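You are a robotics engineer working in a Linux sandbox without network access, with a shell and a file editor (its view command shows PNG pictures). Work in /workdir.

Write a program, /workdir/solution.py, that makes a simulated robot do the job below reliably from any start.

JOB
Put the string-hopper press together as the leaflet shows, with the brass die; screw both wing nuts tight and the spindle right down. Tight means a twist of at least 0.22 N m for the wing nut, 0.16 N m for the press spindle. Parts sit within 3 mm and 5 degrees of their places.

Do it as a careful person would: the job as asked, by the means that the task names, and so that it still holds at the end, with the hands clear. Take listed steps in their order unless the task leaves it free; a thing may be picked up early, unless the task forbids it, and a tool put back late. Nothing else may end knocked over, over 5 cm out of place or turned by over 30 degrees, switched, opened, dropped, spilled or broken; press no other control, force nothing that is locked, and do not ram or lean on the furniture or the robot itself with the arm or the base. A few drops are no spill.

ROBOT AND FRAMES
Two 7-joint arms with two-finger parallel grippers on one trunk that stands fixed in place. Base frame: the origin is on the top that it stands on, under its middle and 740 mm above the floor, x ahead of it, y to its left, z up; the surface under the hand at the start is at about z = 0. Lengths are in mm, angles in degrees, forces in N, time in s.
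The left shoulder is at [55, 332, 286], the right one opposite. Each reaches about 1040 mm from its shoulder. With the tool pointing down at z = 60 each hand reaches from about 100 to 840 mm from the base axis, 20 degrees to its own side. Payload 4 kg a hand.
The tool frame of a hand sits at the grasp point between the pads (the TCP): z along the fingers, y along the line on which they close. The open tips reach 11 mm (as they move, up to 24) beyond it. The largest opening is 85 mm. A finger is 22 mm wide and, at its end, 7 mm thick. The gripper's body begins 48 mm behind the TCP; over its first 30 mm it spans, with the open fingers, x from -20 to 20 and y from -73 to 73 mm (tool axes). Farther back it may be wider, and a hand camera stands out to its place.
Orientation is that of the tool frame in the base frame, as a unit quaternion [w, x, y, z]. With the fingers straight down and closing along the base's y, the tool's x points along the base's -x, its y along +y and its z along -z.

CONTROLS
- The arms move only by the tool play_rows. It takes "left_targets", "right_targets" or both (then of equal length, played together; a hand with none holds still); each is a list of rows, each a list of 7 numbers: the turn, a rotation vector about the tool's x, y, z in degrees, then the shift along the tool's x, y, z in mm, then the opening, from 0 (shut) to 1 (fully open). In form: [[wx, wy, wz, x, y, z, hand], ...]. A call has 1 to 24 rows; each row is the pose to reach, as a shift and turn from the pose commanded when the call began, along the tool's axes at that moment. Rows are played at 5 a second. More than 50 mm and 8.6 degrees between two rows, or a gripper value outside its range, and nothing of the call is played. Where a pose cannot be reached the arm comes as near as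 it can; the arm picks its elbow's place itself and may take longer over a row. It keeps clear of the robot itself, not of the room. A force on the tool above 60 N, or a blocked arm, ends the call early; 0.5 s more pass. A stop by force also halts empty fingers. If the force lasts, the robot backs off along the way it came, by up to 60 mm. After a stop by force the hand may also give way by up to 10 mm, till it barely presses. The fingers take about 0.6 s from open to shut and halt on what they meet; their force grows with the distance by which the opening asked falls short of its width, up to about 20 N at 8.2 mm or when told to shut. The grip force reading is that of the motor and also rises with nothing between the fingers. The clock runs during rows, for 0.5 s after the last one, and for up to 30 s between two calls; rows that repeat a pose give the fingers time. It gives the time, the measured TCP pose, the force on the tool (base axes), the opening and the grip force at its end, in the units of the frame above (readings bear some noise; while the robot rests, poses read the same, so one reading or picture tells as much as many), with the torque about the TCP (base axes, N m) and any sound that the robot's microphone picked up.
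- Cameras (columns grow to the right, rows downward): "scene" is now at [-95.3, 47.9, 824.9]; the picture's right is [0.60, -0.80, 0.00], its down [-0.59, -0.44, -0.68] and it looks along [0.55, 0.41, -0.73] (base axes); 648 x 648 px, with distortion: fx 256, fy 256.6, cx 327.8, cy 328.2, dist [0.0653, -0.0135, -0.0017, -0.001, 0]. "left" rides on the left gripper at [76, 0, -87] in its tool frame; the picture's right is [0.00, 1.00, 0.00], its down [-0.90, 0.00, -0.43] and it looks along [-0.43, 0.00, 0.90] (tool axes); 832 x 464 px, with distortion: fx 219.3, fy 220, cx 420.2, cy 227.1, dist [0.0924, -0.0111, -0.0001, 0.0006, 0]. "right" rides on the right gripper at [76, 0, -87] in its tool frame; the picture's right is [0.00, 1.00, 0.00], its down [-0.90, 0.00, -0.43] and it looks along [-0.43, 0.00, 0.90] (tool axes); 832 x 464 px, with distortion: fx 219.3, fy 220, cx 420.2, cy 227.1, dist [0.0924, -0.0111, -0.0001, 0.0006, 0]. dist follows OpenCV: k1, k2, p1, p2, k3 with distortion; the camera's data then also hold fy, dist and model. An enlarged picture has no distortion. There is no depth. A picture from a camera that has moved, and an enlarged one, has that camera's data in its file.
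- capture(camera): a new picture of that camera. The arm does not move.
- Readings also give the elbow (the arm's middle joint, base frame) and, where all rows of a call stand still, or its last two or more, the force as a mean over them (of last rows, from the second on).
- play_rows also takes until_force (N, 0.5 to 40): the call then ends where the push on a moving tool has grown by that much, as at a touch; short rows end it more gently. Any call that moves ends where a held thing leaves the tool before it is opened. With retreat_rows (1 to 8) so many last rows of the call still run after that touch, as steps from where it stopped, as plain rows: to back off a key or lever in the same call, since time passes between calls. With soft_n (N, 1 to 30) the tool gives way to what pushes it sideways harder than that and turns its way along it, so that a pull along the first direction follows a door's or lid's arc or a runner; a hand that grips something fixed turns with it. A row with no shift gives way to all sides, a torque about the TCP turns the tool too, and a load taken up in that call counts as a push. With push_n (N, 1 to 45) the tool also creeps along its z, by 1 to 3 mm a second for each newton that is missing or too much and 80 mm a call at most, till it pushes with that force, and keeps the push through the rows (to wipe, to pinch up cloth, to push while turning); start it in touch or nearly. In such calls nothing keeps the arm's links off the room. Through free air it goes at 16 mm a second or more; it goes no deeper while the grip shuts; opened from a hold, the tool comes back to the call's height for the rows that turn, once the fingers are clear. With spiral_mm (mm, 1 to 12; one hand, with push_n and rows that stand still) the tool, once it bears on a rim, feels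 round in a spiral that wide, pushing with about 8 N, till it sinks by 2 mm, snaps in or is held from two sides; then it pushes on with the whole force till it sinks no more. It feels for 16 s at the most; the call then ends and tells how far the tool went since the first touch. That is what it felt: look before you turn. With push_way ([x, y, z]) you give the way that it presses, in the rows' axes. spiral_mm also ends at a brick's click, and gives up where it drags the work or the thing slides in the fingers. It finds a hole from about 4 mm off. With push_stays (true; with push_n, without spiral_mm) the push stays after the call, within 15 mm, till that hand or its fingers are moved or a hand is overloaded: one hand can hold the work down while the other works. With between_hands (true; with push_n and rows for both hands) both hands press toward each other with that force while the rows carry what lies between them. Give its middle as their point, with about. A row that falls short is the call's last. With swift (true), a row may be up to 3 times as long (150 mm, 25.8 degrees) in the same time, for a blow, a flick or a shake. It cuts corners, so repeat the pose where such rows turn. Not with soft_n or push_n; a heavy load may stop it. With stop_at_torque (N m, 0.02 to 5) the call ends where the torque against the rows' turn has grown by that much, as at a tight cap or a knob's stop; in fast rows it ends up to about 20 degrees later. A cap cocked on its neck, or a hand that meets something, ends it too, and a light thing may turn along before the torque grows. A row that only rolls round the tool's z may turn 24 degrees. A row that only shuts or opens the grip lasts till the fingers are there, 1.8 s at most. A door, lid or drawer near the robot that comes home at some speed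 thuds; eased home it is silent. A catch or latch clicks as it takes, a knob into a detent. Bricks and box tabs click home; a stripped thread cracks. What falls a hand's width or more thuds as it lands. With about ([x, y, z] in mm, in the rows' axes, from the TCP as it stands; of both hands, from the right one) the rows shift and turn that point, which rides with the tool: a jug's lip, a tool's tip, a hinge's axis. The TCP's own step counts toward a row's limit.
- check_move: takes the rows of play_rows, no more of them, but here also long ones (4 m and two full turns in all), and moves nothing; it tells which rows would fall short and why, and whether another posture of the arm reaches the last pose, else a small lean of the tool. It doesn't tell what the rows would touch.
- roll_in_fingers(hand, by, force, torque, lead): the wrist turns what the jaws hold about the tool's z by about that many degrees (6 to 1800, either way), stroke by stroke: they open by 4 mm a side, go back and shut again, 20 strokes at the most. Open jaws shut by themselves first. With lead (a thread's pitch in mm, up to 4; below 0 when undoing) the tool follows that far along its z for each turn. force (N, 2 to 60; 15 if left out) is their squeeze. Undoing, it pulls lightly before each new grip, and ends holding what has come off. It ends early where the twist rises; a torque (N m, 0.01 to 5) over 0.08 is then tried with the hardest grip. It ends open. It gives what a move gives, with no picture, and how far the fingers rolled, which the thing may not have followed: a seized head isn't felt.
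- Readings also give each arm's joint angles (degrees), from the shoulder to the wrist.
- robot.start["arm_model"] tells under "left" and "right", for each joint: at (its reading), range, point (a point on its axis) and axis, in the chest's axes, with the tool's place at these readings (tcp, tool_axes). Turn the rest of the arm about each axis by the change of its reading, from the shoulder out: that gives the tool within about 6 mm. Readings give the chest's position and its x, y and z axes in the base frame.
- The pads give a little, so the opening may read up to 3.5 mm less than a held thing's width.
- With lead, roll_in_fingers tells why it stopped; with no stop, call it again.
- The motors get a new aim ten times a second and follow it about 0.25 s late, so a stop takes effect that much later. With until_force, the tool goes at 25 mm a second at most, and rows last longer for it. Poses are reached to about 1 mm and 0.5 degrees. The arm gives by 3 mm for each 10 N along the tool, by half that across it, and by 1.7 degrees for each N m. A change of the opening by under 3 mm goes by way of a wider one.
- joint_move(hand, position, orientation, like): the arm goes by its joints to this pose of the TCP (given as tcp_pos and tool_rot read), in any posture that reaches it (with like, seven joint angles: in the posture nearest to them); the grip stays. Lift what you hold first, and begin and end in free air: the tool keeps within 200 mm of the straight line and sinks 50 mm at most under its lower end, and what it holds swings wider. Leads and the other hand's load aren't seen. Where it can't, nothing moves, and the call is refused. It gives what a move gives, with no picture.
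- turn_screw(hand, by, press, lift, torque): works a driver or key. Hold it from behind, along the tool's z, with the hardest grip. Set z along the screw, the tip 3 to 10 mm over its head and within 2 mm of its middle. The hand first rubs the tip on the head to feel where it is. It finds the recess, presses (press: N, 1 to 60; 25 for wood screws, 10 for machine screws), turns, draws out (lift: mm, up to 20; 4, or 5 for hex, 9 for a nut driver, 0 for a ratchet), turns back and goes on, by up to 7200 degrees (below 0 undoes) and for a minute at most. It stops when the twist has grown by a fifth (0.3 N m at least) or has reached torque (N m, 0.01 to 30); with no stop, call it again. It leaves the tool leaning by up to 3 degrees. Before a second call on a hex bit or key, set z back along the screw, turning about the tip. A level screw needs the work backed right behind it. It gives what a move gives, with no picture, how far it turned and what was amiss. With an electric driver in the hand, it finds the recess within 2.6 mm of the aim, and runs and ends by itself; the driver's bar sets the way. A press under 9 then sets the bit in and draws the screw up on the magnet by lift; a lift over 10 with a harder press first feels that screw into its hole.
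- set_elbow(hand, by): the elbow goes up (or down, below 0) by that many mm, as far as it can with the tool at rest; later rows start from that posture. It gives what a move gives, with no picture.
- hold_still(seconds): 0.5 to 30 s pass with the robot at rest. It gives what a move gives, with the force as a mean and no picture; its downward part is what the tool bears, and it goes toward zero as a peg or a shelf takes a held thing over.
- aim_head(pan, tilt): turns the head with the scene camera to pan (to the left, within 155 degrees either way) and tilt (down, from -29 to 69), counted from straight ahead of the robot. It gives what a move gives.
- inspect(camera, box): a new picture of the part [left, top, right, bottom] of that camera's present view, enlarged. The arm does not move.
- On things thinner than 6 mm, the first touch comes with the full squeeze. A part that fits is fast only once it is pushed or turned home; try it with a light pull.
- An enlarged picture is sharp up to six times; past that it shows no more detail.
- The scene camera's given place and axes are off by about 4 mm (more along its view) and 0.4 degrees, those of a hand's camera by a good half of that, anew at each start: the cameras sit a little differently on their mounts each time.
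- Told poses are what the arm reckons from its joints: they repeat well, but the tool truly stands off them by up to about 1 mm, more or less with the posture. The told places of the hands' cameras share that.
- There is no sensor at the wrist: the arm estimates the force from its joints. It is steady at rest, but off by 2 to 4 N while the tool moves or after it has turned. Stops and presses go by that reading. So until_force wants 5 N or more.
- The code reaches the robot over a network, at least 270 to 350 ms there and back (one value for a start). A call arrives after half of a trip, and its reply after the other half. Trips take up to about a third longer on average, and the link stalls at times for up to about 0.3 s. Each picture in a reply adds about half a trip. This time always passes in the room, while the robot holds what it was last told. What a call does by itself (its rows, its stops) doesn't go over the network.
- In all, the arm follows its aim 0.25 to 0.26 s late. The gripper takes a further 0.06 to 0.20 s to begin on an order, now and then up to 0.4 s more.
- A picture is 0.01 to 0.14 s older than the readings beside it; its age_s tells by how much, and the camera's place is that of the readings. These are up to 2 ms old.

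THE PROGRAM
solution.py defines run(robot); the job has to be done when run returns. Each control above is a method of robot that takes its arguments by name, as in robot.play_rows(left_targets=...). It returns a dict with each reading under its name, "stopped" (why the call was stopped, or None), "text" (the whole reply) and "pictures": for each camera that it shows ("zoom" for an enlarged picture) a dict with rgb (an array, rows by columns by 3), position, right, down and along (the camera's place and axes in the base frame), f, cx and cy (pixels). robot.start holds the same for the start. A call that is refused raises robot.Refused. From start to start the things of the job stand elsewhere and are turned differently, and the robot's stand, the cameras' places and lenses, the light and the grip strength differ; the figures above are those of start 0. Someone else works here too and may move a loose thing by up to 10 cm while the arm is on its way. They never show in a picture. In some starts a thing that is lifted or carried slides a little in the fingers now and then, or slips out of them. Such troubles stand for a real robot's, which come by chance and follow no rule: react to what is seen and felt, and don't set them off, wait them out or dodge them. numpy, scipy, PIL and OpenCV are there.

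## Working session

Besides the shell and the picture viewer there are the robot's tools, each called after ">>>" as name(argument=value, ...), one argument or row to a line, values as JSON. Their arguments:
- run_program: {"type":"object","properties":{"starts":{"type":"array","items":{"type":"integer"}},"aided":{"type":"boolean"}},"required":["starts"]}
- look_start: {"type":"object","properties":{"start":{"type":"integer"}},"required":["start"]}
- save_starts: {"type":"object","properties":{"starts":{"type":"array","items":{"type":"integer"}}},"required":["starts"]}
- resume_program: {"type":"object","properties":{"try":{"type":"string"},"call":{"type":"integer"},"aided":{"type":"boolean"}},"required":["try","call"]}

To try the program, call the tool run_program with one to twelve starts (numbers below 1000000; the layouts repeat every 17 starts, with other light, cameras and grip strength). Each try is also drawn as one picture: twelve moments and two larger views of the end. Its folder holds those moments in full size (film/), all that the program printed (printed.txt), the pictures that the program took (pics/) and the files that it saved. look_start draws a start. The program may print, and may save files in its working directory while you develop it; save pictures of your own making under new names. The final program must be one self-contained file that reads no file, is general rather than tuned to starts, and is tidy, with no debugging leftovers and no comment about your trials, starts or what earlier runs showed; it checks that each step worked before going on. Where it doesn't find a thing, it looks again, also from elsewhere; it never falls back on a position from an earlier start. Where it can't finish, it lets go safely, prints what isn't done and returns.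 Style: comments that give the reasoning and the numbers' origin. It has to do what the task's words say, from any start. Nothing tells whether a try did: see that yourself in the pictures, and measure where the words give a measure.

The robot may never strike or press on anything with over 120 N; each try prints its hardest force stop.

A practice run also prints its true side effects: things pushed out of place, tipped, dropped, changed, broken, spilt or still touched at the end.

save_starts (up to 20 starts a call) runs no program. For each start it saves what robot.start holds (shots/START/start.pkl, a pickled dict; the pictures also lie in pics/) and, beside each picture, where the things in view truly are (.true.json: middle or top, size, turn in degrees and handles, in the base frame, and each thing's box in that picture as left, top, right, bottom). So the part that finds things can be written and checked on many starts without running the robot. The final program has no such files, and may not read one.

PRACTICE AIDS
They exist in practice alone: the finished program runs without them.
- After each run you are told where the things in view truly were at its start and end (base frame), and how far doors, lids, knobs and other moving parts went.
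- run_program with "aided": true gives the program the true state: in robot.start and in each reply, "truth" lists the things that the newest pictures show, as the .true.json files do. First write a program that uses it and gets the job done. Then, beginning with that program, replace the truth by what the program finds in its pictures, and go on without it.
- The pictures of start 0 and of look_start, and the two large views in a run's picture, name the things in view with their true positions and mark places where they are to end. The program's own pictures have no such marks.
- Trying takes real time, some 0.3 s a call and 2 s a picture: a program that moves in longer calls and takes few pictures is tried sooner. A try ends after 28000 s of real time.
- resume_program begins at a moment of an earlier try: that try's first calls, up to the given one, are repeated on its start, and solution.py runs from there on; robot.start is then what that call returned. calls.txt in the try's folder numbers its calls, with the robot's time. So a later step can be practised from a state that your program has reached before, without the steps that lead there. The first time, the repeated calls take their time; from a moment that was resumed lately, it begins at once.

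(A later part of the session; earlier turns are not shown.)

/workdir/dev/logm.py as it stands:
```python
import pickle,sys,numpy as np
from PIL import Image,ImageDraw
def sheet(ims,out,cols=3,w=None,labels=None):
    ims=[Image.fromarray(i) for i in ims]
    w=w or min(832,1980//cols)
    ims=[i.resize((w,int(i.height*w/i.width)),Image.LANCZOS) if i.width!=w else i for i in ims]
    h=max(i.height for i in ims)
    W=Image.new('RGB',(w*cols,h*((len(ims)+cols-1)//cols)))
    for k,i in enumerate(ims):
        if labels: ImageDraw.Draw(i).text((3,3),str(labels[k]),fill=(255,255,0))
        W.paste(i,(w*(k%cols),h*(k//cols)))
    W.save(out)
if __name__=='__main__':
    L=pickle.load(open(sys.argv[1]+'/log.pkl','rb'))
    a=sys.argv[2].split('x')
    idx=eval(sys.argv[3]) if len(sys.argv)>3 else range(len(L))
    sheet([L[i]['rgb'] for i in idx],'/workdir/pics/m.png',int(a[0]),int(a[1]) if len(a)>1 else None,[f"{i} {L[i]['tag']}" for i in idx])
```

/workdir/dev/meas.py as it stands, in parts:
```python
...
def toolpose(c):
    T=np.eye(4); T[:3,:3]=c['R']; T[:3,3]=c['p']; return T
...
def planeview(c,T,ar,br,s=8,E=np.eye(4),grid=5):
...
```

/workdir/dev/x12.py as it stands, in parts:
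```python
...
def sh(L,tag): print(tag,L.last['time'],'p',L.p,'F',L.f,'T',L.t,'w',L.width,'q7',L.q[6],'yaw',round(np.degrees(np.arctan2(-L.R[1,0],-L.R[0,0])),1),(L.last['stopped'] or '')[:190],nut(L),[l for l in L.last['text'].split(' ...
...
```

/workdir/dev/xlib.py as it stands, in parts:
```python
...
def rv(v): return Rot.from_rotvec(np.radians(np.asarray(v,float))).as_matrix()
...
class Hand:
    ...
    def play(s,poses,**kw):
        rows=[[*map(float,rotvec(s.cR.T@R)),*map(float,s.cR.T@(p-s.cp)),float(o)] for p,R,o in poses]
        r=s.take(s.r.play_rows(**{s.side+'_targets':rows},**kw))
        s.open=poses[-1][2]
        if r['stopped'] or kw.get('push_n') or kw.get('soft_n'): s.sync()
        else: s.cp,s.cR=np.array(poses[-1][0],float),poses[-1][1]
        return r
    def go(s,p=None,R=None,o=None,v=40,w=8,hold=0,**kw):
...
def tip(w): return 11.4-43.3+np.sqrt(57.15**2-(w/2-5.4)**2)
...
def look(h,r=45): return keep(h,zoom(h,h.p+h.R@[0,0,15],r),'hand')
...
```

```bash
cd /workdir; cat runs/018_start19/printed.txt | sed 's/\.0,/,/g' | cut -c1-290 | head -16
```

```text
top 379.0 p [407.9 489.1 319.6] F [ 0.7 -1.9  0.1] T [ 0.63  0.13 -0.2 ] w 36.5 q7 -26.0 yaw -114.0  [([407, 489, 97.0], -83, 0), ([407, 489, 199.0], 66, 0)] []
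shut 383.1 p [406.4 488.8 254.2] F [0.  0.2 1.8] T [ 0.16  0.03 -0.21] w 17.9 q7 -22.4 yaw -114.1  [([407, 489, 97.0], -83, 0), ([407, 489, 199.0], 66, 0)] []
turn 387.0 p [406.7 490.  253.4] F [1.1 1.3 3.2] T [ 0.69  0.14 -0.24] w 17.9 q7 144.9 yaw 65.8  [([407, 489, 97.0], -83, 0), ([407, 489, 198.0], -114, 0)] []
shut 396.4 p [406.5 489.  252.3] F [-0.5 -0.3  0.4] T [ 0.47  0.09 -0.21] w 17.9 q7 -24.1 yaw -114.1  [([407, 489, 97.0], -83, 0), ([407, 489, 198.0], -114, 0)] []
turn 400.2 p [406.7 489.6 251.3] F [-0.9  1.8  5.6] T [ 0.43  0.12 -0.15] w 17.9 q7 143.3 yaw 66.1  [([407, 489, 97.0], -83, 0), ([407, 489, 197.0], 66, 0)] []
shut 410.0 p [406.4 488.9 249.8] F [ 0.6 -0.8  0.8] T [ 0.59  0.29 -0.28] w 17.9 q7 -25.9 yaw -114.0  [([407, 489, 97.0], -83, 0), ([407, 489, 197.0], 66, 0)] []
turn 413.8 p [406.9 489.8 248.7] F [0.5 1.8 1.2] T [ 0.64  0.13 -0.16] w 17.9 q7 143.3 yaw 65.7  [([407, 489, 97.0], -83, 0), ([407, 489, 196.0], -114, 0)] []
shut 423.2 p [406.2 488.9 247.7] F [ 0.1 -2.   0. ] T [ 0.63  0.38 -0.18] w 17.5 q7 -26.5 yaw -114.0  [([407, 489, 97.0], -83, 0), ([407, 489, 196.0], -114, 0)] []
turn 427.0 p [406.9 490.3 246.8] F [0.7 0.4 3. ] T [ 0.64  0.3  -0.19] w 17.5 q7 142.8 yaw 65.8  [([407, 489, 97.0], -83, 0), ([407, 489, 195.0], 66, 0)] []
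shut 436.4 p [406.3 488.7 245.7] F [ 0.2 -1.5  1.3] T [ 0.52  0.27 -0.25] w 17.5 q7 -27.1 yaw -114.3  [([407, 489, 97.0], -83, 0), ([407, 489, 195.0], 66, 0)] []
turn 440.3 p [406.9 490.1 244.7] F [0.6 2.6 1.4] T [ 0.32  0.35 -0.29] w 17.5 q7 142.3 yaw 65.8  [([407, 489, 97.0], -83, 0), ([407, 489, 195.0], -114, 0)] []
shut 450.0 p [406.4 489.  244.1] F [ 0.8 -1.5 -1.1] T [ 0.56  0.23 -0.29] w 17.5 q7 -27.8 yaw -114.0  [([407, 489, 97.0], -83, 0), ([407, 489, 195.0], -114, 0)] []
step 451.3 p [406.3 489.  244.1] F [ 1.  -1.8 -0.5] T [ 0.64  0.16 -0.2 ] w 17.5 q7 -20.4 yaw -122.1  [([407, 489, 97.0], -83, 0), ([407, 489, 194.0], -122, 0)] []
step 452.5 p [406.3 489.  244.1] F [-0.7  0.  -0.5] T [ 0.57  0.18 -0.19] w 17.5 q7 -13.1 yaw -130.1  [([407, 489, 97.0], -83, 0), ([407, 489, 194.0], -130, 0)] []
step 453.7 p [406.2 489.  244. ] F [0.1 0.  0.3] T [ 0.65  0.25 -0.2 ] w 17.5 q7 -5.8 yaw -138.1  [([407, 489, 97.0], -83, 0), ([407, 489, 194.0], -138, 0)] []
step 454.9 p [406.2 489.1 244. ] F [ 0.1  0.7 -0.7] T [ 0.59  0.24 -0.26] w 17.5 q7 1.6 yaw -146.2  [([407, 489, 97.0], -83, 0), ([407, 489, 194.0], -146, 0)] []
```

```bash
cd /workdir/dev && head -2 x12.py > x13.py && cat >> x13.py <<'EOF'
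def run(robot):
    L=Hand(robot,'left'); S=np.array([406.5,488.8])
    def turn(d,w=12,**kw):
        n=int(np.ceil(abs(d)/w)); dz=d/360*1.75 if L.open==0 else 0
        return L.play([(L.cp-[0,0,dz*i/n],L.cR@rv([0,0,d*i/n]),L.open) for i in range(1,n+1)],**kw)
    turn(-180); L.go([*S,149+81-6+tip(18)],v=8); L.go(o=0); sh(L,'shut')
    for k in range(9):
        r=turn(180,8,stop_at_torque=.3); sh(L,'turn')
        if r['stopped']: break
        L.go(o=36/85); L.go(L.cp+[0,0,22],v=12,hold=1); turn(-180); L.go(L.cp-[0,0,22],v=8); L.go(o=0); sh(L,'shut')
    for k in range(16):
        turn(4,2); sh(L,'step'); print([l for l in L.last['text'].split('\n') if not l.startswith(('left','right','time','chest','head'))])
        if L.t[2]>1.1: break
    L.go(o=36/85); L.go(L.cp+[0,0,42],v=12); sh(L,'off'); look(L,60)
EOF
cat xlib.py x13.py > ../solution.py
```

```text
(no output)
```

>>> resume_program(
  try="018_start19",
  call=250,
  aided=true,
)

```text
start 19: the program ran to its end; ended at 591 s after 45 calls; force stops 0; side effects: none; picture: runs/019_start19/film.png
truly, at the start (base frame, mm): press stand middle [407.0, 489.0, 97.0], turned -83.0 degrees; brass die middle [438.0, 776.0, 8.0], turned 157.0 degrees; press barrel middle [509.0, 703.0, 28.0], turned 13.0 degrees; wooden piston middle [538.0, 612.0, 36.0], turned -102.0 degrees; press bridge middle [498.0, 356.0, 11.0], turned 47.0 degrees; wing nut middle [192.0, 515.0, 12.0], turned 9.0 degrees; wing nut middle [241.0, 436.0, 12.0], turned 157.0 degrees; press spindle middle [295.0, 198.0, 13.0], turned 69.0 degrees; leaflet middle [252.0, -122.0, 133.0], turned -136.0 degrees; spindle holder middle [318.0, 325.0, 26.0], turned -135.0 degrees; brown mailer tuck flap middle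 [166.0, 4.0, 2.0], turned to -0.0 degrees (shut 90.0, open 0.0); brown mailer left lid wing middle [184.0, 137.0, 2.0], turned to 0.0 degrees (shut 90.0, open 0.0); leaflet middle [615.0, 216.0, 133.0], turned -136.0 degrees; star die middle [626.0, 548.0, 8.0], turned 45.0 degrees; brown mailer lid middle [108.0, 62.0, 2.0], turned to -0.0 degrees (shut 90.0, open 0.0); brown mailer left back ear middle [129.0, 206.0, 2.0], turned to 0.0 degrees (shut 90.0, open 0.0)
truly, at the end (base frame, mm): press stand middle [406.0, 488.0, 97.0], turned -86.0 degrees; brass die middle [406.0, 488.0, 74.0], turned 127.0 degrees; press barrel middle [407.0, 488.0, 97.0], turned -18.0 degrees; wooden piston middle [406.0, 488.0, 105.0], turned -132.0 degrees; press bridge middle [406.0, 489.0, 180.0], turned 94.0 degrees; wing nut middle [401.0, 560.0, 197.0], turned 32.0 degrees; wing nut middle [241.0, 436.0, 12.0], turned 157.0 degrees; press spindle middle [406.0, 489.0, 188.0], turned 63.0 degrees; spindle holder middle [318.0, 325.0, 26.0], turned -135.0 degrees; leaflet middle [252.0, -122.0, 133.0], turned -136.0 degrees; star die middle [626.0, 548.0, 8.0], turned 45.0 degrees; leaflet middle [615.0, 216.0, 133.0], turned -136.0 degrees; lotus knob middle [665.0, 714.0, 27.0], turned 45.0 degrees; brown mailer left inner wall middle [123.0, 321.0, 2.0], turned to 0.0 degrees (shut 90.0, open 0.0); oil cup middle [589.0, 775.0, 14.0], turned -105.0 degrees
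truly, parts that move: brown mailer tuck flap turns from 90 (shut) to 0 (open) degrees: -0 at the start, -0 to -0 on the way, -0 at the end; brown mailer left lid wing turns from 90 (shut) to 0 (open) degrees: 0 at the start, 0 to 0 on the way, 0 at the end; brown mailer lid turns from 90 (shut) to 0 (open) degrees: -0 at the start, -0 to -0 on the way, -0 at the end; brown mailer left back ear turns from 90 (shut) to 0 (open) degrees: 0 at the start, 0 to 0 on the way, 0 at the end; brown mailer left inner wall turns from 90 (shut) to 0 (open) degrees: 0 at the start, 0 to 0 on the way, 0 at the end; brown mailer left wall top turns from 90 (shut) to 0 (open) degrees: 0 at the start, 0 to 0 on the way, 0 at the end
[407.  490.3 245.5] F [2.8 1.1 0.1] T [ 0.32 -0.04  0.03] w 17.9 q7 150.4 yaw 53.6  [([407.0, 488.0, 97.0], -83.0, 0), ([407.0, 489.0, 190.0], 54.0, 0)] []
shut 554.0 p [406.  488.8 245.7] F [-1.6  0.  -0.2] T [-0.05 -0.17 -0.03] w 17.9 q7 -21.6 yaw -126.1  [([407.0, 488.0, 97.0], -83.0, 0), ([407.0, 489.0, 190.0], 54.0, 0)] []
turn 559.8 p [407.3 489.8 245. ] F [2.8 1.8 0.6] T [ 0.36 -0.09 -0.09] w 17.9 q7 149.7 yaw 53.6  [([407.0, 488.0, 97.0], -83.0, 0), ([407.0, 489.0, 189.0], -126.0, 0)] []
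shut 569.5 p [406.1 488.8 244.8] F [ 1.  1. -1.] T [-0.04  0.06  0.08] w 17.9 q7 -22.3 yaw -126.3  [([407.0, 488.0, 97.0], -83.0, 0), ([407.0, 489.0, 189.0], -126.0, 0)] []
turn 575.0 p [406.8 489.7 243.7] F [-0.8 -1.7  3.7] T [0.27 0.01 0.19] w 17.9 q7 138.4 yaw 64.7 stopped in row 23 (left hand): the torque grew by the amount asked; the commanded pose is now the measured one [([407.0, 488.0, 97.0], -83.0, 0), ([407.0, 489.0, 188.0], 66.0, 0)] []
step 576.2 p [406.8 489.8 243.6] F [-0.2 -2.5  4.7] T [0.23 0.06 0.61] w 19.8 q7 141.7 yaw 61.5  [([407.0, 488.0, 97.0], -83.0, 0), ([407.0, 489.0, 188.0], 66.0, 0)] []
[]
step 577.4 p [406.8 490.  243.4] F [-0.7 -2.6  4.1] T [0.17 0.01 0.72] w 21.3 q7 145.5 yaw 57.6  [([407.0, 488.0, 97.0], -83.0, 0), ([407.0, 489.0, 188.0], 66.0, 0)] []
[]
step 578.6 p [406.9 490.2 243.2] F [ 0.5 -2.1  4. ] T [0.11 0.05 0.81] w 22.8 q7 149.3 yaw 53.5  [([407.0, 488.0, 97.0], -83.0, 0), ([407.0, 489.0, 188.0], 65.0, 0)] []
[]
step 580.6 p [406.9 489.9 243.2] F [ 0.5 -2.7  3.7] T [0.13 0.03 0.82] w 24.7 q7 153.0 yaw 49.7  [([407.0, 488.0, 97.0], -83.0, 0), ([407.0, 489.0, 188.0], 65.0, 0)] []
[]
step 581.8 p [407.1 490.2 243.3] F [ 1.7 -3.5  2.1] T [0.2  0.09 0.77] w 26.2 q7 156.0 yaw 46.0  [([407.0, 488.0, 97.0], -83.0, 0), ([407.0, 489.0, 188.0], 65.0, 0)] []
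[]
step 583.8 p [407.  490.6 243.2] F [ 1.1 -2.2  3.6] T [0.28 0.15 0.89] w 28.9 q7 160.0 yaw 42.1  [([407.0, 488.0, 97.0], -83.0, 0), ([407.0, 489.0, 188.0], 65.0, 0)] []
[]
step 585.0 p [406.4 490.2 243.3] F [ 0.5 -3.2  1.5] T [0.2  0.06 1.04] w 30.4 q7 164.0 yaw 38.0  [([406.0, 488.0, 97.0], -85.0, 0), ([406.0, 489.0, 188.0], 64.0, 0)] []
[]
step 586.4 p [406.3 490.3 243.3] F [-1.3 -0.9  4.1] T [0.04 0.26 1.17] w 31.9 q7 167.0 yaw 34.6  [([406.0, 488.0, 97.0], -86.0, 0), ([406.0, 489.0, 188.0], 63.0, 0)] []
[]
off 590.1 p [406.8 490.3 286.3] F [-1.3 -2.2  1.8] T [ 0.27 -0.03 -0.09] w 35.7 q7 170.3 yaw 31.9  [([406.0, 488.0, 97.0], -86.0, 0), ([406.0, 489.0, 188.0], 63.0, 0)] []
```

```bash
cd /workdir; cat runs/019_start19/printed.txt | sed 's/\.0,/,/g' | cut -c1-390 | head -32
```

```text
shut 490.5 p [406.2 488.9 249.6] F [ 3. -1.  1.] T [ 0.42  0.29 -0.17] w 17.9 q7 -18.9 yaw -126.1  [([407, 488, 97.0], -83, 0), ([407, 489, 194.0], 54, 0)] []
turn 495.9 p [407.1 490.2 248.4] F [1.8 2.8 0.6] T [ 0.12 -0.12 -0.12] w 17.9 q7 152.3 yaw 53.9  [([407, 488, 97.0], -83, 0), ([407, 489, 193.0], -126, 0)] []
shut 506.0 p [406.  488.7 248. ] F [-1.   1.1 -0.3] T [-0.02  0.07 -0.12] w 17.9 q7 -19.6 yaw -126.0  [([407, 488, 97.0], -83, 0), ([407, 489, 193.0], -126, 0)] []
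turn 512.6 p [407.2 490.  247.1] F [2.  1.2 2.4] T [ 0.39 -0.38  0.17] w 17.9 q7 151.9 yaw 53.7  [([407, 488, 97.0], -83, 0), ([407, 489, 192.0], 54, 0)] []
shut 522.6 p [406.  488.4 247.4] F [-1.5 -1.2  1.6] T [ 0.04 -0.18  0.02] w 17.9 q7 -19.8 yaw -126.2  [([407, 488, 97.0], -83, 0), ([407, 489, 192.0], 54, 0)] []
turn 528.4 p [407.4 490.5 246.6] F [3.2 3.9 0.9] T [ 0.19 -0.1   0.11] w 17.9 q7 151.0 yaw 53.7  [([407, 488, 97.0], -83, 0), ([407, 489, 191.0], -126, 0)] []
shut 538.3 p [406.1 488.7 246.5] F [ 0.   0.8 -0.1] T [-0.1  -0.11  0.12] w 17.9 q7 -21.2 yaw -126.3  [([407, 488, 97.0], -83, 0), ([407, 489, 191.0], -126, 0)] []
turn 544.1 p [407.  490.3 245.5] F [2.8 1.1 0.1] T [ 0.32 -0.04  0.03] w 17.9 q7 150.4 yaw 53.6  [([407, 488, 97.0], -83, 0), ([407, 489, 190.0], 54, 0)] []
shut 554.0 p [406.  488.8 245.7] F [-1.6  0.  -0.2] T [-0.05 -0.17 -0.03] w 17.9 q7 -21.6 yaw -126.1  [([407, 488, 97.0], -83, 0), ([407, 489, 190.0], 54, 0)] []
turn 559.8 p [407.3 489.8 245. ] F [2.8 1.8 0.6] T [ 0.36 -0.09 -0.09] w 17.9 q7 149.7 yaw 53.6  [([407, 488, 97.0], -83, 0), ([407, 489, 189.0], -126, 0)] []
shut 569.5 p [406.1 488.8 244.8] F [ 1.  1. -1.] T [-0.04  0.06  0.08] w 17.9 q7 -22.3 yaw -126.3  [([407, 488, 97.0], -83, 0), ([407, 489, 189.0], -126, 0)] []
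turn 575.0 p [406.8 489.7 243.7] F [-0.8 -1.7  3.7] T [0.27 0.01 0.19] w 17.9 q7 138.4 yaw 64.7 stopped in row 23 (left hand): the torque grew by the amount asked; the commanded pose is now the measured one [([407, 488, 97.0], -83, 0), ([407, 489, 188.0], 66, 0)] []
step 576.2 p [406.8 489.8 243.6] F [-0.2 -2.5  4.7] T [0.23 0.06 0.61] w 19.8 q7 141.7 yaw 61.5  [([407, 488, 97.0], -83, 0), ([407, 489, 188.0], 66, 0)] []
[]
step 577.4 p [406.8 490.  243.4] F [-0.7 -2.6  4.1] T [0.17 0.01 0.72] w 21.3 q7 145.5 yaw 57.6  [([407, 488, 97.0], -83, 0), ([407, 489, 188.0], 66, 0)] []
[]
step 578.6 p [406.9 490.2 243.2] F [ 0.5 -2.1  4. ] T [0.11 0.05 0.81] w 22.8 q7 149.3 yaw 53.5  [([407, 488, 97.0], -83, 0), ([407, 489, 188.0], 65, 0)] []
[]
step 580.6 p [406.9 489.9 243.2] F [ 0.5 -2.7  3.7] T [0.13 0.03 0.82] w 24.7 q7 153.0 yaw 49.7  [([407, 488, 97.0], -83, 0), ([407, 489, 188.0], 65, 0)] []
[]
step 581.8 p [407.1 490.2 243.3] F [ 1.7 -3.5  2.1] T [0.2  0.09 0.77] w 26.2 q7 156.0 yaw 46.0  [([407, 488, 97.0], -83, 0), ([407, 489, 188.0], 65, 0)] []
[]
step 583.8 p [407.  490.6 243.2] F [ 1.1 -2.2  3.6] T [0.28 0.15 0.89] w 28.9 q7 160.0 yaw 42.1  [([407, 488, 97.0], -83, 0), ([407, 489, 188.0], 65, 0)] []
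[]
step 585.0 p [406.4 490.2 243.3] F [ 0.5 -3.2  1.5] T [0.2  0.06 1.04] w 30.4 q7 164.0 yaw 38.0  [([406, 488, 97.0], -85, 0), ([406, 489, 188.0], 64, 0)] []
[]
step 586.4 p [406.3 490.3 243.3] F [-1.3 -0.9  4.1] T [0.04 0.26 1.17] w 31.9 q7 167.0 yaw 34.6  [([406, 488, 97.0], -86, 0), ([406, 489, 188.0], 63, 0)] []
[]
off 590.1 p [406.8 490.3 286.3] F [-1.3 -2.2  1.8] T [ 0.27 -0.03 -0.09] w 35.7 q7 170.3 yaw 31.9  [([406, 488, 97.0], -86, 0), ([406, 489, 188.0], 63, 0)] []
```

```bash
cd /workdir && python3 - <<'EOF'
import pickle,numpy as np
np.set_printoptions(precision=3,suppress=True,linewidth=200)
st=pickle.load(open('shots/0/start.pkl','rb'))
print([k for k in st])
for s in ('left','right'):
    print(st['arm_model'][s])
print({k:v for k,v in st['arm_model'].items() if k not in('left','right')})
for c,p in st['pictures'].items(): print(c,{k:v for k,v in p.items() if k!='rgb'})
import glob
for f in sorted(glob.glob('shots/*/start.pkl')):
    st=pickle.load(open(f,'rb')); p=st['pictures']; print(f.split('/')[1],[(p[c]['f'],p[c]['cx'],p[c]['cy'],p[c]['rgb'].shape[:2]) for c in p], p['scene']['dist'][:2],p['scene'].get('model'))
EOF
cat dev/m4.py | head -40
```

```text
['stopped', 'text', 'time', 'left_tcp_pos', 'left_tool_rot', 'left_ft_force', 'left_torque', 'left_width', 'left_gripper_force', 'left_joint angles', 'left_elbow', 'right_tcp_pos', 'right_tool_rot', 'right_ft_force', 'right_torque', 'right_width', 'right_gripper_force', 'right_joint angles', 'right_elbow', 'chest position', 'chest axes', 'head pan, tilt', 'pictures', 'arm_model']
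{'at': [-64.17, 5.11, 8.96, 93.38, -0.83, 81.62, -106.86], 'range': [[-175.0, 175.0], [-126.0, 126.0], [-175.0, 175.0], [2.0, 145.0], [-175.0, 175.0], [-117.0, 117.0], [-175.0, 175.0]], 'point': [[60.0, 330.0, -128.3], [55.2, 332.3, 0.0], [57.6, 352.0, 209.6], [71.8, 367.0, 419.0], [137.5, 562.5, 388.4], [167.9, 662.8, 372.9], [168.2, 662.6, 205.4]], 'axis': [[0.0, 0.0, -1.0], [-0.9001, 0.4357, 0.0], [0.0388, 0.0801, 0.996], [-0.9567, 0.2908, 0.0139], [0.2858, 0.947, -0.1466], [-0.9574, 0.2888, -0.0005], [0.0003, -0.0009, -1.0]], 'slides': [False, False, False, False, False, False, False], 'tcp': [168.2, 662.5, 63.4], 'tool_axes': [[-1.0, -0.0013, -0.0003], [-0.0013, 1.0, -0.0009], [0.0003, -0.0009, -1.0]]}
{'at': [53.07, 27.23, 1.31, 63.62, -0.65, 89.1, 128.11], 'range': [[-175.0, 175.0], [-126.0, 126.0], [-175.0, 175.0], [2.0, 145.0], [-175.0, 175.0], [-117.0, 117.0], [-175.0, 175.0]], 'point': [[60.0, -330.0, -128.3], [64.3, -333.2, 0.0], [127.2, -260.1, 187.1], [180.0, -179.2, 374.1], [303.6, -11.3, 371.0], [368.8, 72.1, 369.4], [368.7, 72.5, 202.0]], 'axis': [[0.0, 0.0, 1.0], [-0.7994, 0.6008, 0.0], [-0.2749, -0.3657, -0.8892], [-0.787, 0.6169, -0.0104], [-0.617, -0.7868, 0.0146], [-0.7869, 0.6171, 0.0009], [0.0, -0.0014, 1.0]], 'slides': [False, False, False, False, False, False, False], 'tcp': [368.7, 72.7, 59.9], 'tool_axes': [[-1.0, -0.0002, 0.0], [-0.0002, 1.0, 0.0014], [0.0, 0.0014, -1.0]]}
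{}
scene {'position': array([-95.3,  47.9, 824.9]), 'right': array([ 0.595, -0.804,  0.   ]), 'down': array([-0.589, -0.436, -0.681]), 'along': array([ 0.547,  0.405, -0.733]), 'f': 256.0, 'cx': 327.8, 'cy': 328.2, 'fy': 256.6, 'dist': array([ 0.065, -0.013, -0.002, -0.001,  0.   ]), 'model': 'radial', 'age_s': 0.027}
right {'position': array([292.1,  72.9, 432.5]), 'right': array([0.001, 1.   , 0.002]), 'down': array([ 0.903, -0.002,  0.429]), 'along': array([ 0.429,  0.001, -0.903]), 'f': 219.3, 'cx': 420.2, 'cy': 227.1, 'fy': 220.0, 'dist': array([ 0.092, -0.011, -0.   ,  0.001,  0.   ]), 'model': 'radial', 'age_s': 0.041}
left {'position': array([ 92.3, 662.1, 436. ]), 'right': array([-0.   ,  1.   , -0.001]), 'down': array([0.903, 0.   , 0.43 ]), 'along': array([ 0.43 , -0.001, -0.903]), 'f': 219.3, 'cx': 420.2, 'cy': 227.1, 'fy': 220.0, 'dist': array([ 0.092, -0.011, -0.   ,  0.001,  0.   ]), 'model': 'radial', 'age_s': 0.032}
0 [(256.0, 327.8, 328.2, (648, 648)), (219.3, 420.2, 227.1, (464, 832)), (219.3, 420.2, 227.1, (464, 832))] [ 0.065 -0.013] radial
10 [(287.8, 327.8, 328.2, (648, 648)), (219.3, 420.2, 227.1, (464, 832)), (219.3, 420.2, 227.1, (464, 832))] [ 0.065 -0.013] radial
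11 [(270.5, 327.8, 328.2, (648, 648)), (219.3, 420.2, 227.1, (464, 832)), (219.3, 420.2, 227.1, (464, 832))] [ 0.065 -0.013] radial
12 [(239.5, 327.8, 328.2, (648, 648)), (219.3, 420.2, 227.1, (464, 832)), (219.3, 420.2, 227.1, (464, 832))] [ 0.065 -0.013] radial
13 [(319.1, 327.8, 328.2, (648, 648)), (219.3, 420.2, 227.1, (464, 832)), (219.3, 420.2, 227.1, (464, 832))] [ 0.065 -0.013] radial
15 [(235.3, 327.8, 328.2, (648, 648)), (219.3, 420.2, 227.1, (464, 832)), (219.3, 420.2, 227.1, (464, 832))] [ 0.065 -0.013] radial
17 [(234.0, 327.8, 328.2, (648, 648)), (219.3, 420.2, 227.1, (464, 832)), (219.3, 420.2, 227.1, (464, 832))] [ 0.065 -0.013] radial
19 [(267.3, 327.8, 328.2, (648, 648)), (219.3, 420.2, 227.1, (464, 832)), (219.3, 420.2, 227.1, (464, 832))] [ 0.065 -0.013] radial
2 [(310.8, 327.8, 328.2, (648, 648)), (219.3, 420.2, 227.1, (464, 832)), (219.3, 420.2, 227.1, (464, 832))] [ 0.065 -0.013] radial
21 [(309.4, 327.8, 328.2, (648, 648)), (219.3, 420.2, 227.1, (464, 832)), (219.3, 420.2, 227.1, (464, 832))] [ 0.065 -0.013] radial
26 [(263.9, 327.8, 328.2, (648, 648)), (219.3, 420.2, 227.1, (464, 832)), (219.3, 420.2, 227.1, (464, 832))] [ 0.065 -0.013] radial
28 [(277.6, 327.8, 328.2, (648, 648)), (219.3, 420.2, 227.1, (464, 832)), (219.3, 420.2, 227.1, (464, 832))] [ 0.065 -0.013] radial
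3 [(282.4, 327.8, 328.2, (648, 648)), (219.3, 420.2, 227.1, (464, 832)), (219.3, 420.2, 227.1, (464, 832))] [ 0.065 -0.013] radial
38 [(239.1, 327.8, 328.2, (648, 648)), (219.3, 420.2, 227.1, (464, 832)), (219.3, 420.2, 227.1, (464, 832))] [ 0.065 -0.013] radial
4 [(268.0, 327.8, 328.2, (648, 648)), (219.3, 420.2, 227.1, (464, 832)), (219.3, 420.2, 227.1, (464, 832))] [ 0.065 -0.013] radial
45 [(277.0, 327.8, 328.2, (648, 648)), (219.3, 420.2, 227.1, (464, 832)), (219.3, 420.2, 227.1, (464, 832))] [ 0.065 -0.013] radial
5 [(273.4, 327.8, 328.2, (648, 648)), (219.3, 420.2, 227.1, (464, 832)), (219.3, 420.2, 227.1, (464, 832))] [ 0.065 -0.013] radial
6 [(284.8, 327.8, 328.2, (648, 648)), (219.3, 420.2, 227.1, (464, 832)), (219.3, 420.2, 227.1, (464, 832))] [ 0.065 -0.013] radial
8 [(278.6, 327.8, 328.2, (648, 648)), (219.3, 420.2, 227.1, (464, 832)), (219.3, 420.2, 227.1, (464, 832))] [ 0.065 -0.013] radial
9 [(277.6, 327.8, 328.2, (648, 648)), (219.3, 420.2, 227.1, (464, 832)), (219.3, 420.2, 227.1, (464, 832))] [ 0.065 -0.013] radial
__name__='x'
exec(open('/workdir/dev/m2.py').read())
c0,ps=pickle.load(open('ba2.pkl','rb')); cam.update(c0)
YZ=turn(90,0,0); 
yz=np.eye(4); yz[:3,:3]=np.c_[Y,Z,X]; xz=turn(90,0,0)
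ims=[planeview(L5[19],toolpose(L5[19])@yz,(-100,100),(-170,30),3.3,grid=10),planeview(L5[20],toolpose(L5[20])@xz,(-90,110),(-170,30),3.3,grid=10)]
def pads(p):
    fr=turn(90,0,0)  # slab x=tool x, slab y=tool z, slab z=-tool y
    def poly(a,z0,z1,r): return [(-a,z0),(a,z0)]+[(a-r+r*np.cos(t),z1-r+r*np.sin(t)) for t in np.linspace(0,np.pi/2,4)]+[(-a+r+r*np.cos(t),z1-r+r*np.sin(t)) for t in np.linspace(np.pi/2,np.pi,4)]
    so=[]
    for s in (0,180):
        so+=[Slab('k',poly(11,p.z0,p.z1,p.r),p.y0,p.y1,turn(z=s)@fr),Slab('k',poly(11,p.z0,p.z1,p.r),p.y1,p.y2,turn(z=s)@fr)]
    return so,shift(p.x,p.y,0)@turn(p.a,p.b,p.c)
vs=V('fingers')+[L5[15],L5[16]]
mount=[inverse(toolpose(c))@campose(c) for c in vs]
print(np.array([np.r_[place_of(m),turn_of(m)] for m in mount]))
M=np.eye(4); M[:3,3]=np.mean([place_of(m) for m in mount],0); M[:3,:3]=Rotation.from_matrix([m[:3,:3] for m in mount]).mean().as_matrix()
base=lambda c:campose(c)@inverse(M)
O['pads']=dict(p=D(x=0,y=0,a=0,b=0,c=0,z0=-26.5,z1=11,r=3.5,y0=42.6,y1=43.7,y2=50),step=1,views=vs,f=pads,base=base)
ba(O,cam,['pads'],[1,1,.5,.3],freecam=False,prior=1,only=['x','y','z0','z1','y2'])
a=ba(O,cam,['pads'],[.3,.2,.1,.1,.1],freecam=False,prior=.1)
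ims+=[a[-1],a[0]]
O['shut']=dict(p=D(x=0,y=0,a=0,b=0,c=0,z0=-13,z1=24.5,r=3.5,y0=0,y1=.5,y2=7),step=1,views=[L5[18]],f=pads,base=base)
ims+=ba(O,cam,['shut'],[1,1,.5,.3,.1],freecam=False,prior=1,only=['y','z0','z1','y2','y1'])
O['half']=dict(p=D(x=0,y=0,a=0,b=0,c=0,z0=-14.5,z1=23,r=3.5,y0=19.7,y1=21,y2=27.2),step=1,views=[L5[17]],f=pads,base=base)
ims+=ba(O,cam,['half'],[1,1,.5,.3,.1],freecam=False,prior=1,only=['y','z0','z1','y2','y1','y0'])
sheet(ims,'/workdir/pics/m.png',3)
```

```bash
cd /workdir/dev && cat > m7.py <<'EOF'
exec(open('/workdir/dev/meas.py').read())
L5=pickle.load(open('/workdir/runs/005_start2/log.pkl','rb'))
yz=np.eye(4); yz[:3,:3]=np.c_[Y,Z,X]; xz=turn(90,0,0)
print([(i,c['tag'],c['width']) for i,c in enumerate(L5)])
ims=[planeview(L5[19],toolpose(L5[19])@yz,(-110,110),(-220,40),3.3,grid=10),planeview(L5[20],toolpose(L5[20])@xz,(-100,120),(-220,40),3.3,grid=10)]
sheet(ims,'/workdir/pics/m.png',2,726)
EOF
python3 m7.py
```

```text
[(0, 'ring', 85.1), (1, 'stud', 85.1), (2, 'stud', 85.1), (3, 'ring', 85.1), (4, 'stud', 85.1), (5, 'stud', 85.1), (6, 'ring', 85.1), (7, 'stud', 85.1), (8, 'stud', 85.1), (9, 'ring', 85.1), (10, 'stud', 85.1), (11, 'stud', 85.1), (12, 'ring', 85.1), (13, 'stud', 85.1), (14, 'stud', 85.1), (15, 'fingers', 85.1), (16, 'fingers', 85.1), (17, 'fingers', 39.5), (18, 'fingers', 0.0), (19, 'gripper', 85.1), (20, 'gripper', 85.1), (21, 'gripper', 85.1), (22, 'gripper', 85.1), (23, 'gripper', 58.5), (24, 'gripper', 21.3)]
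```

View /workdir/pics/m.png

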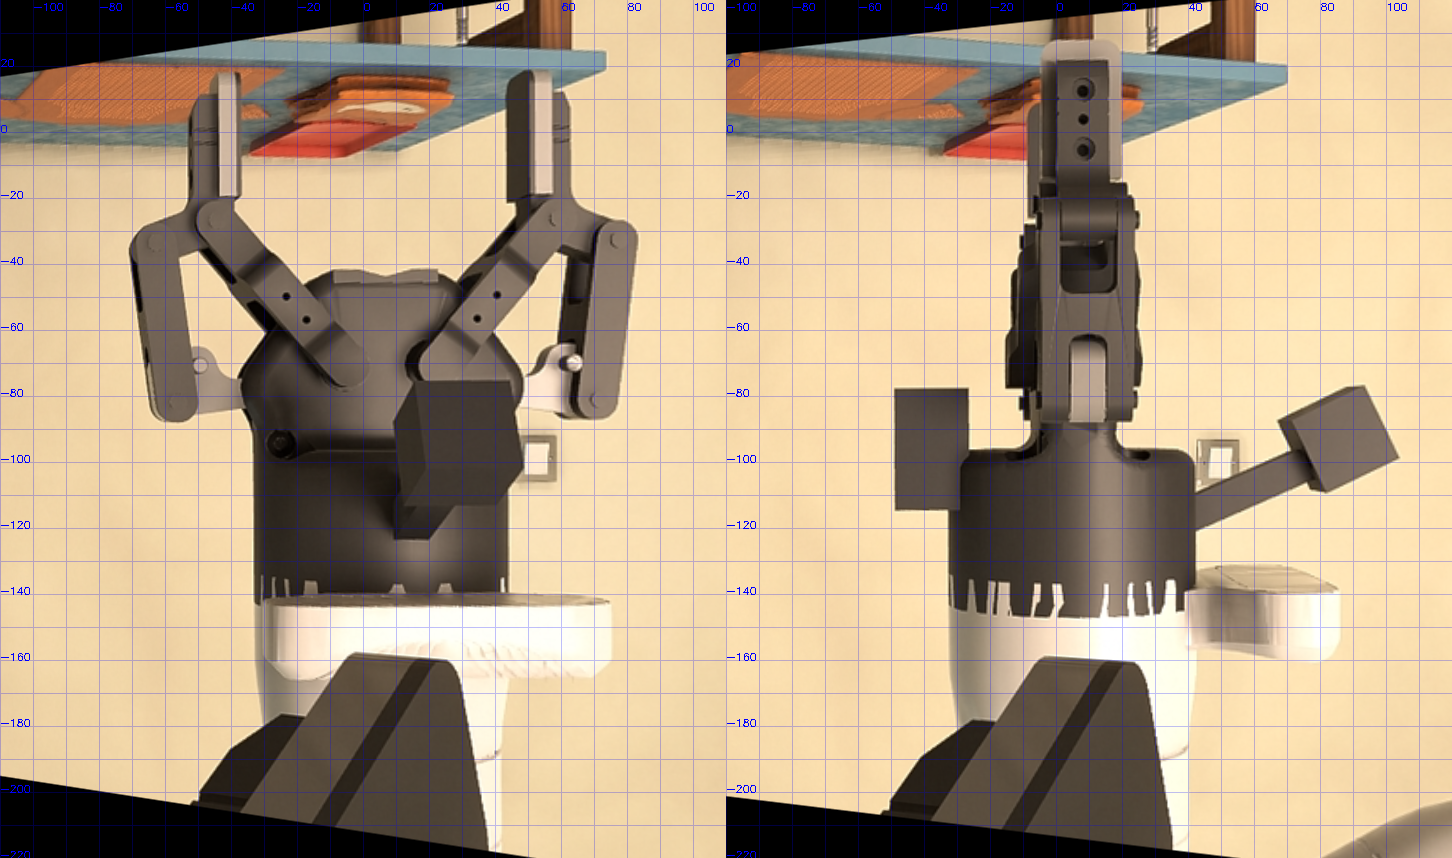

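```bash
cd /workdir/dev && sed -n 1,30p m2.py | cut -c1-420; python3 - <<'EOF'
import pickle
exec(open('/workdir/dev/meas.py').read())
L5=pickle.load(open('/workdir/runs/005_start2/log.pkl','rb'))
L7=pickle.load(open('/workdir/runs/007_start2/log.pkl','rb'))
print([(i,c['tag']) for i,c in enumerate(L7)])
st=[c for c in L7 if 'stand' in c['tag'] or 'ring' in c['tag']]
sheet([L5[0]['rgb'],L5[9]['rgb']]+[c['rgb'] for c in st[:2]],'/workdir/pics/m.png',2,832)
EOF
```

```text
exec(open('/workdir/dev/ba.py').read())
L=pickle.load(open('/workdir/runs/007_start2/log.pkl','rb'))
L5=pickle.load(open('/workdir/runs/005_start2/log.pkl','rb'))
V=lambda *t:[c for c in L if c['tag'] in t]
flat=lambda p:shift(p.x,p.y,0)@turn(z=p.get('yaw',0))
O={}
O['holder']=dict(p=D(x=318,y=325,yaw=-135,r=8),step=2,views=V('spindle holder'),f=lambda p:([Slab('w',rectangle(-35,35,-35,35),0,52),Turned('w',[(p.r,52),(0,52),(0,51.9)])],flat(p)))
O['barrel']=dict(p=D(x=509,y=703,ro=25,ri=22.5,h=56),step=1.5,views=V('press barrel'),f=lambda p:([Turned('b',[(p.ri,0),(p.ro,0),(p.ro,p.h),(p.ri+.8,p.h),(p.ri,p.h-.8)])],flat(p)))
O['die']=dict(p=D(x=438,y=776,ro=29,rc=27.5,ri=26,zc=14.5,h=16,zf=3),step=1.5,views=V('brass die'),f=lambda p:([Turned('b',[(0,0),(p.ro,0),(p.ro,p.h),(p.rc,p.h),(p.ri,p.zc),(p.ri,p.zf),(0,p.zf)])],flat(p)))
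O['piston']=dict(p=D(x=538,y=612,ro=22,rc=20.5,zc=12.5,zh=14,rs=12,zs=71,rt=11,h=72),step=1.5,views=V('wooden piston'),f=lambda p:([Turned('b',[(0,0),(p.ro,1),(p.ro,p.zc),(p.rc,p.zh),(p.rs,p.zh),(p.rs,p.zs),(p.rt,p.h),(0,p.h)])],flat(p)))
O['bridge']=dict(p=D(x=498,y=356,yaw=47,a=86,b=13,h=12,e=72,r=4.5,ro=11,rc=8,ri=6,zc=20,hb=22),step=1.5,views=V('press bridge'),f=lambda p:([Slab('w',rectangle(-p.a,p.a,-p.b,p.b),0,p.h),Turned('b',[(p.ri,0),(p.ro,p.h),(p.ro,p.hb),(p.rc,p.hb),(p.ri,p.zc)])]+[Turned('w',[(p.r,p.h),(0,p.h),(0,p.h-.1)],shift(s*p.e)) for s in (1,-1)],flat(p)))
def nut(p):
    return [Turned('b',[(p.ri,0),(p.ro,0),(p.rt,p.h),(p.ri,p.h)])]+[Slab('b',rectangle(-p.a,p.a,-p.b,p.b,p.rr),-p.t,p.t,turn(z=s)@shift(p.wx,0,p.wz)@turn(y=p.ang)@turn(x=90)) for s in (0,180)],flat(p)
O['nut']=dict(p=D(x=192,y=515,yaw=9,ri=4,ro=9.5,rt=9,h=13,a=5.5,b=11,rr=3.5,t=2,wx=13.5,wz=14,ang=20),step=1,views=V('wing nut'),f=nut)
def spindle(p):
    return [Turned('s',[(0,0),(p.r0,0),(p.r1,2),(p.r1,p.z1),(p.rc,p.z1),(p.rc,p.z2),(p.rs,p.z2),(p.rs,p.zh),(0,p.zh)]),Turned('w',[(0,-p.l),(p.re,-p.l),(p.rh,-p.lc),(p.rh,p.lc),(p.re,p.l),(0,p.l)],shift(z=p.zh)@turn(y=90))],shift(p.x,p.y,p.z)@turn(z=p.yaw)@turn(x=p.tilt)@turn(z=p.roll)@shift(z=-45)
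O['spindle']=dict(p=D(x=295,y=198,z=13,yaw=69,tilt=96,roll=0,r0=4.5,r1=6,z1=49,z2=54,rc=11.5,rs=7,zh=81,l=45,lc=43,re=7,rh=9),step=1.5,views=V('press spindle'),f=spindle)
def stand(p):
    return [Slab('r',rectangle(-p.a,p.a,-p.b,p.b,p.rr),1,p.h),Turned('r',[(p.r0,p.z0),(p.ro,p.z0),(p.ro,p.zt),(p.rc,p.zt),(p.ri,p.zc),(p.ri,p.zs),(p.r0,p.zs)])]+[Turned('s',[(0,0),(p.rb,p.h),(p.rk,p.zk),(p.rp,p.zk+1),(p.rp,p.zp),(p.rq,p.zp),(p.rq,p.zq),(p.rt,p.top),(0,p.top)],shift(s*p.e)) for s in (1,-1)]+[Slab('r',rectangle(34,64,-p.w,p.w),p.w0,p.w1,turn(z=s)) for s in (0,180)],flat(p)
O['stand']=dict(p=D(x=407,y=489,yaw=-83,a=100,b=70,rr=22,h=8,r0=23,z0=50,ro=36,zt=64,rc=32,ri=30,zc=62,zs=57,rb=13,rk=11,zk=62,rp=7.5,zp=170,rq=4,zq=193,rt=3,top=194,e=72,w=9,w0=52,w1=60),step=1.5,views=V('ring','stand','stud0','stud1')+L5[:15],f=stand)
cam=D(x=0,y=0,z=0,a=0,b=0,c=0)
if __name__=='__main__':
    ba(O,cam,['holder','barrel','die'],[3,3,2,2,1,1,.5,.5],only=['yaw'])
    ba(O,cam,list(O),[1.5,1,1],only=['x','y','z','yaw','tilt'],freecam=False)
    ba(O,cam,list(O),[1.5,1.5,1,1,.7,.5],freecam=False,prior=1)
    ba(O,cam,list(O),[.5,.3,.3,.2,.2],prior=1)
    pickle.dump((dict(cam),{n:dict(o['p']) for n,o in O.items()}),open('ba1.pkl','wb'))
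    ims=[]
    for n,ix in dict(barrel=[2],die=[1],piston=[3],bridge=[2],nut=[1],spindle=[0],stand=[2,6,7,12,13,15]).items():
        a=ba(O,cam,[n],[.2],freecam=False,only=['x']); ims+=[a[i] for i in ix]
[(0, 'ring'), (1, 'stand'), (2, 'stud0'), (3, 'stud1'), (4, 'brass die'), (5, 'press barrel'), (6, 'wooden piston'), (7, 'press bridge'), (8, 'spindle holder'), (9, 'fingers'), (10, 'stand'), (11, 'stud1'), (12, 'press barrel'), (13, 'wooden piston'), (14, 'wing nut'), (15, 'spindle holder'), (16, 'fingers'), (17, 'ring'), (18, 'stand'), (19, 'stud0'), (20, 'stud1'), (21, 'brass die'), (22, 'press barrel'), (23, 'wooden piston'), (24, 'press bridge'), (25, 'spindle holder'), (26, 'fingers'), (27, 'stand'), (28, 'press bridge'), (29, 'wing nut'), (30, 'press spindle'), (31, 'spindle holder'), (32, 'fingers'), (33, 'ring'), (34, 'stand'), (35, 'stud1'), (36, 'wooden piston'), (37, 'wing nut'), (38, 'press spindle'), (39, 'spindle holder'), (40, 'fingers'), (41, 'press barrel'), (42, 'wooden piston'), (43, 'wing nut'), (44, 'spindle holder'), (45, 'fingers'), (46, 'brass die'), (47, 'press barrel'), (48, 'wooden piston'), (49, 'wing nut'), (50, 'fingers'), (51, 'ring'), (52, 'stand'), (53, 'stud0'), (54, 'wooden piston'), (55, 'press bridge'), (56, 'press spindle'), (57, 'spindle holder'), (58, 'fingers')]
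```

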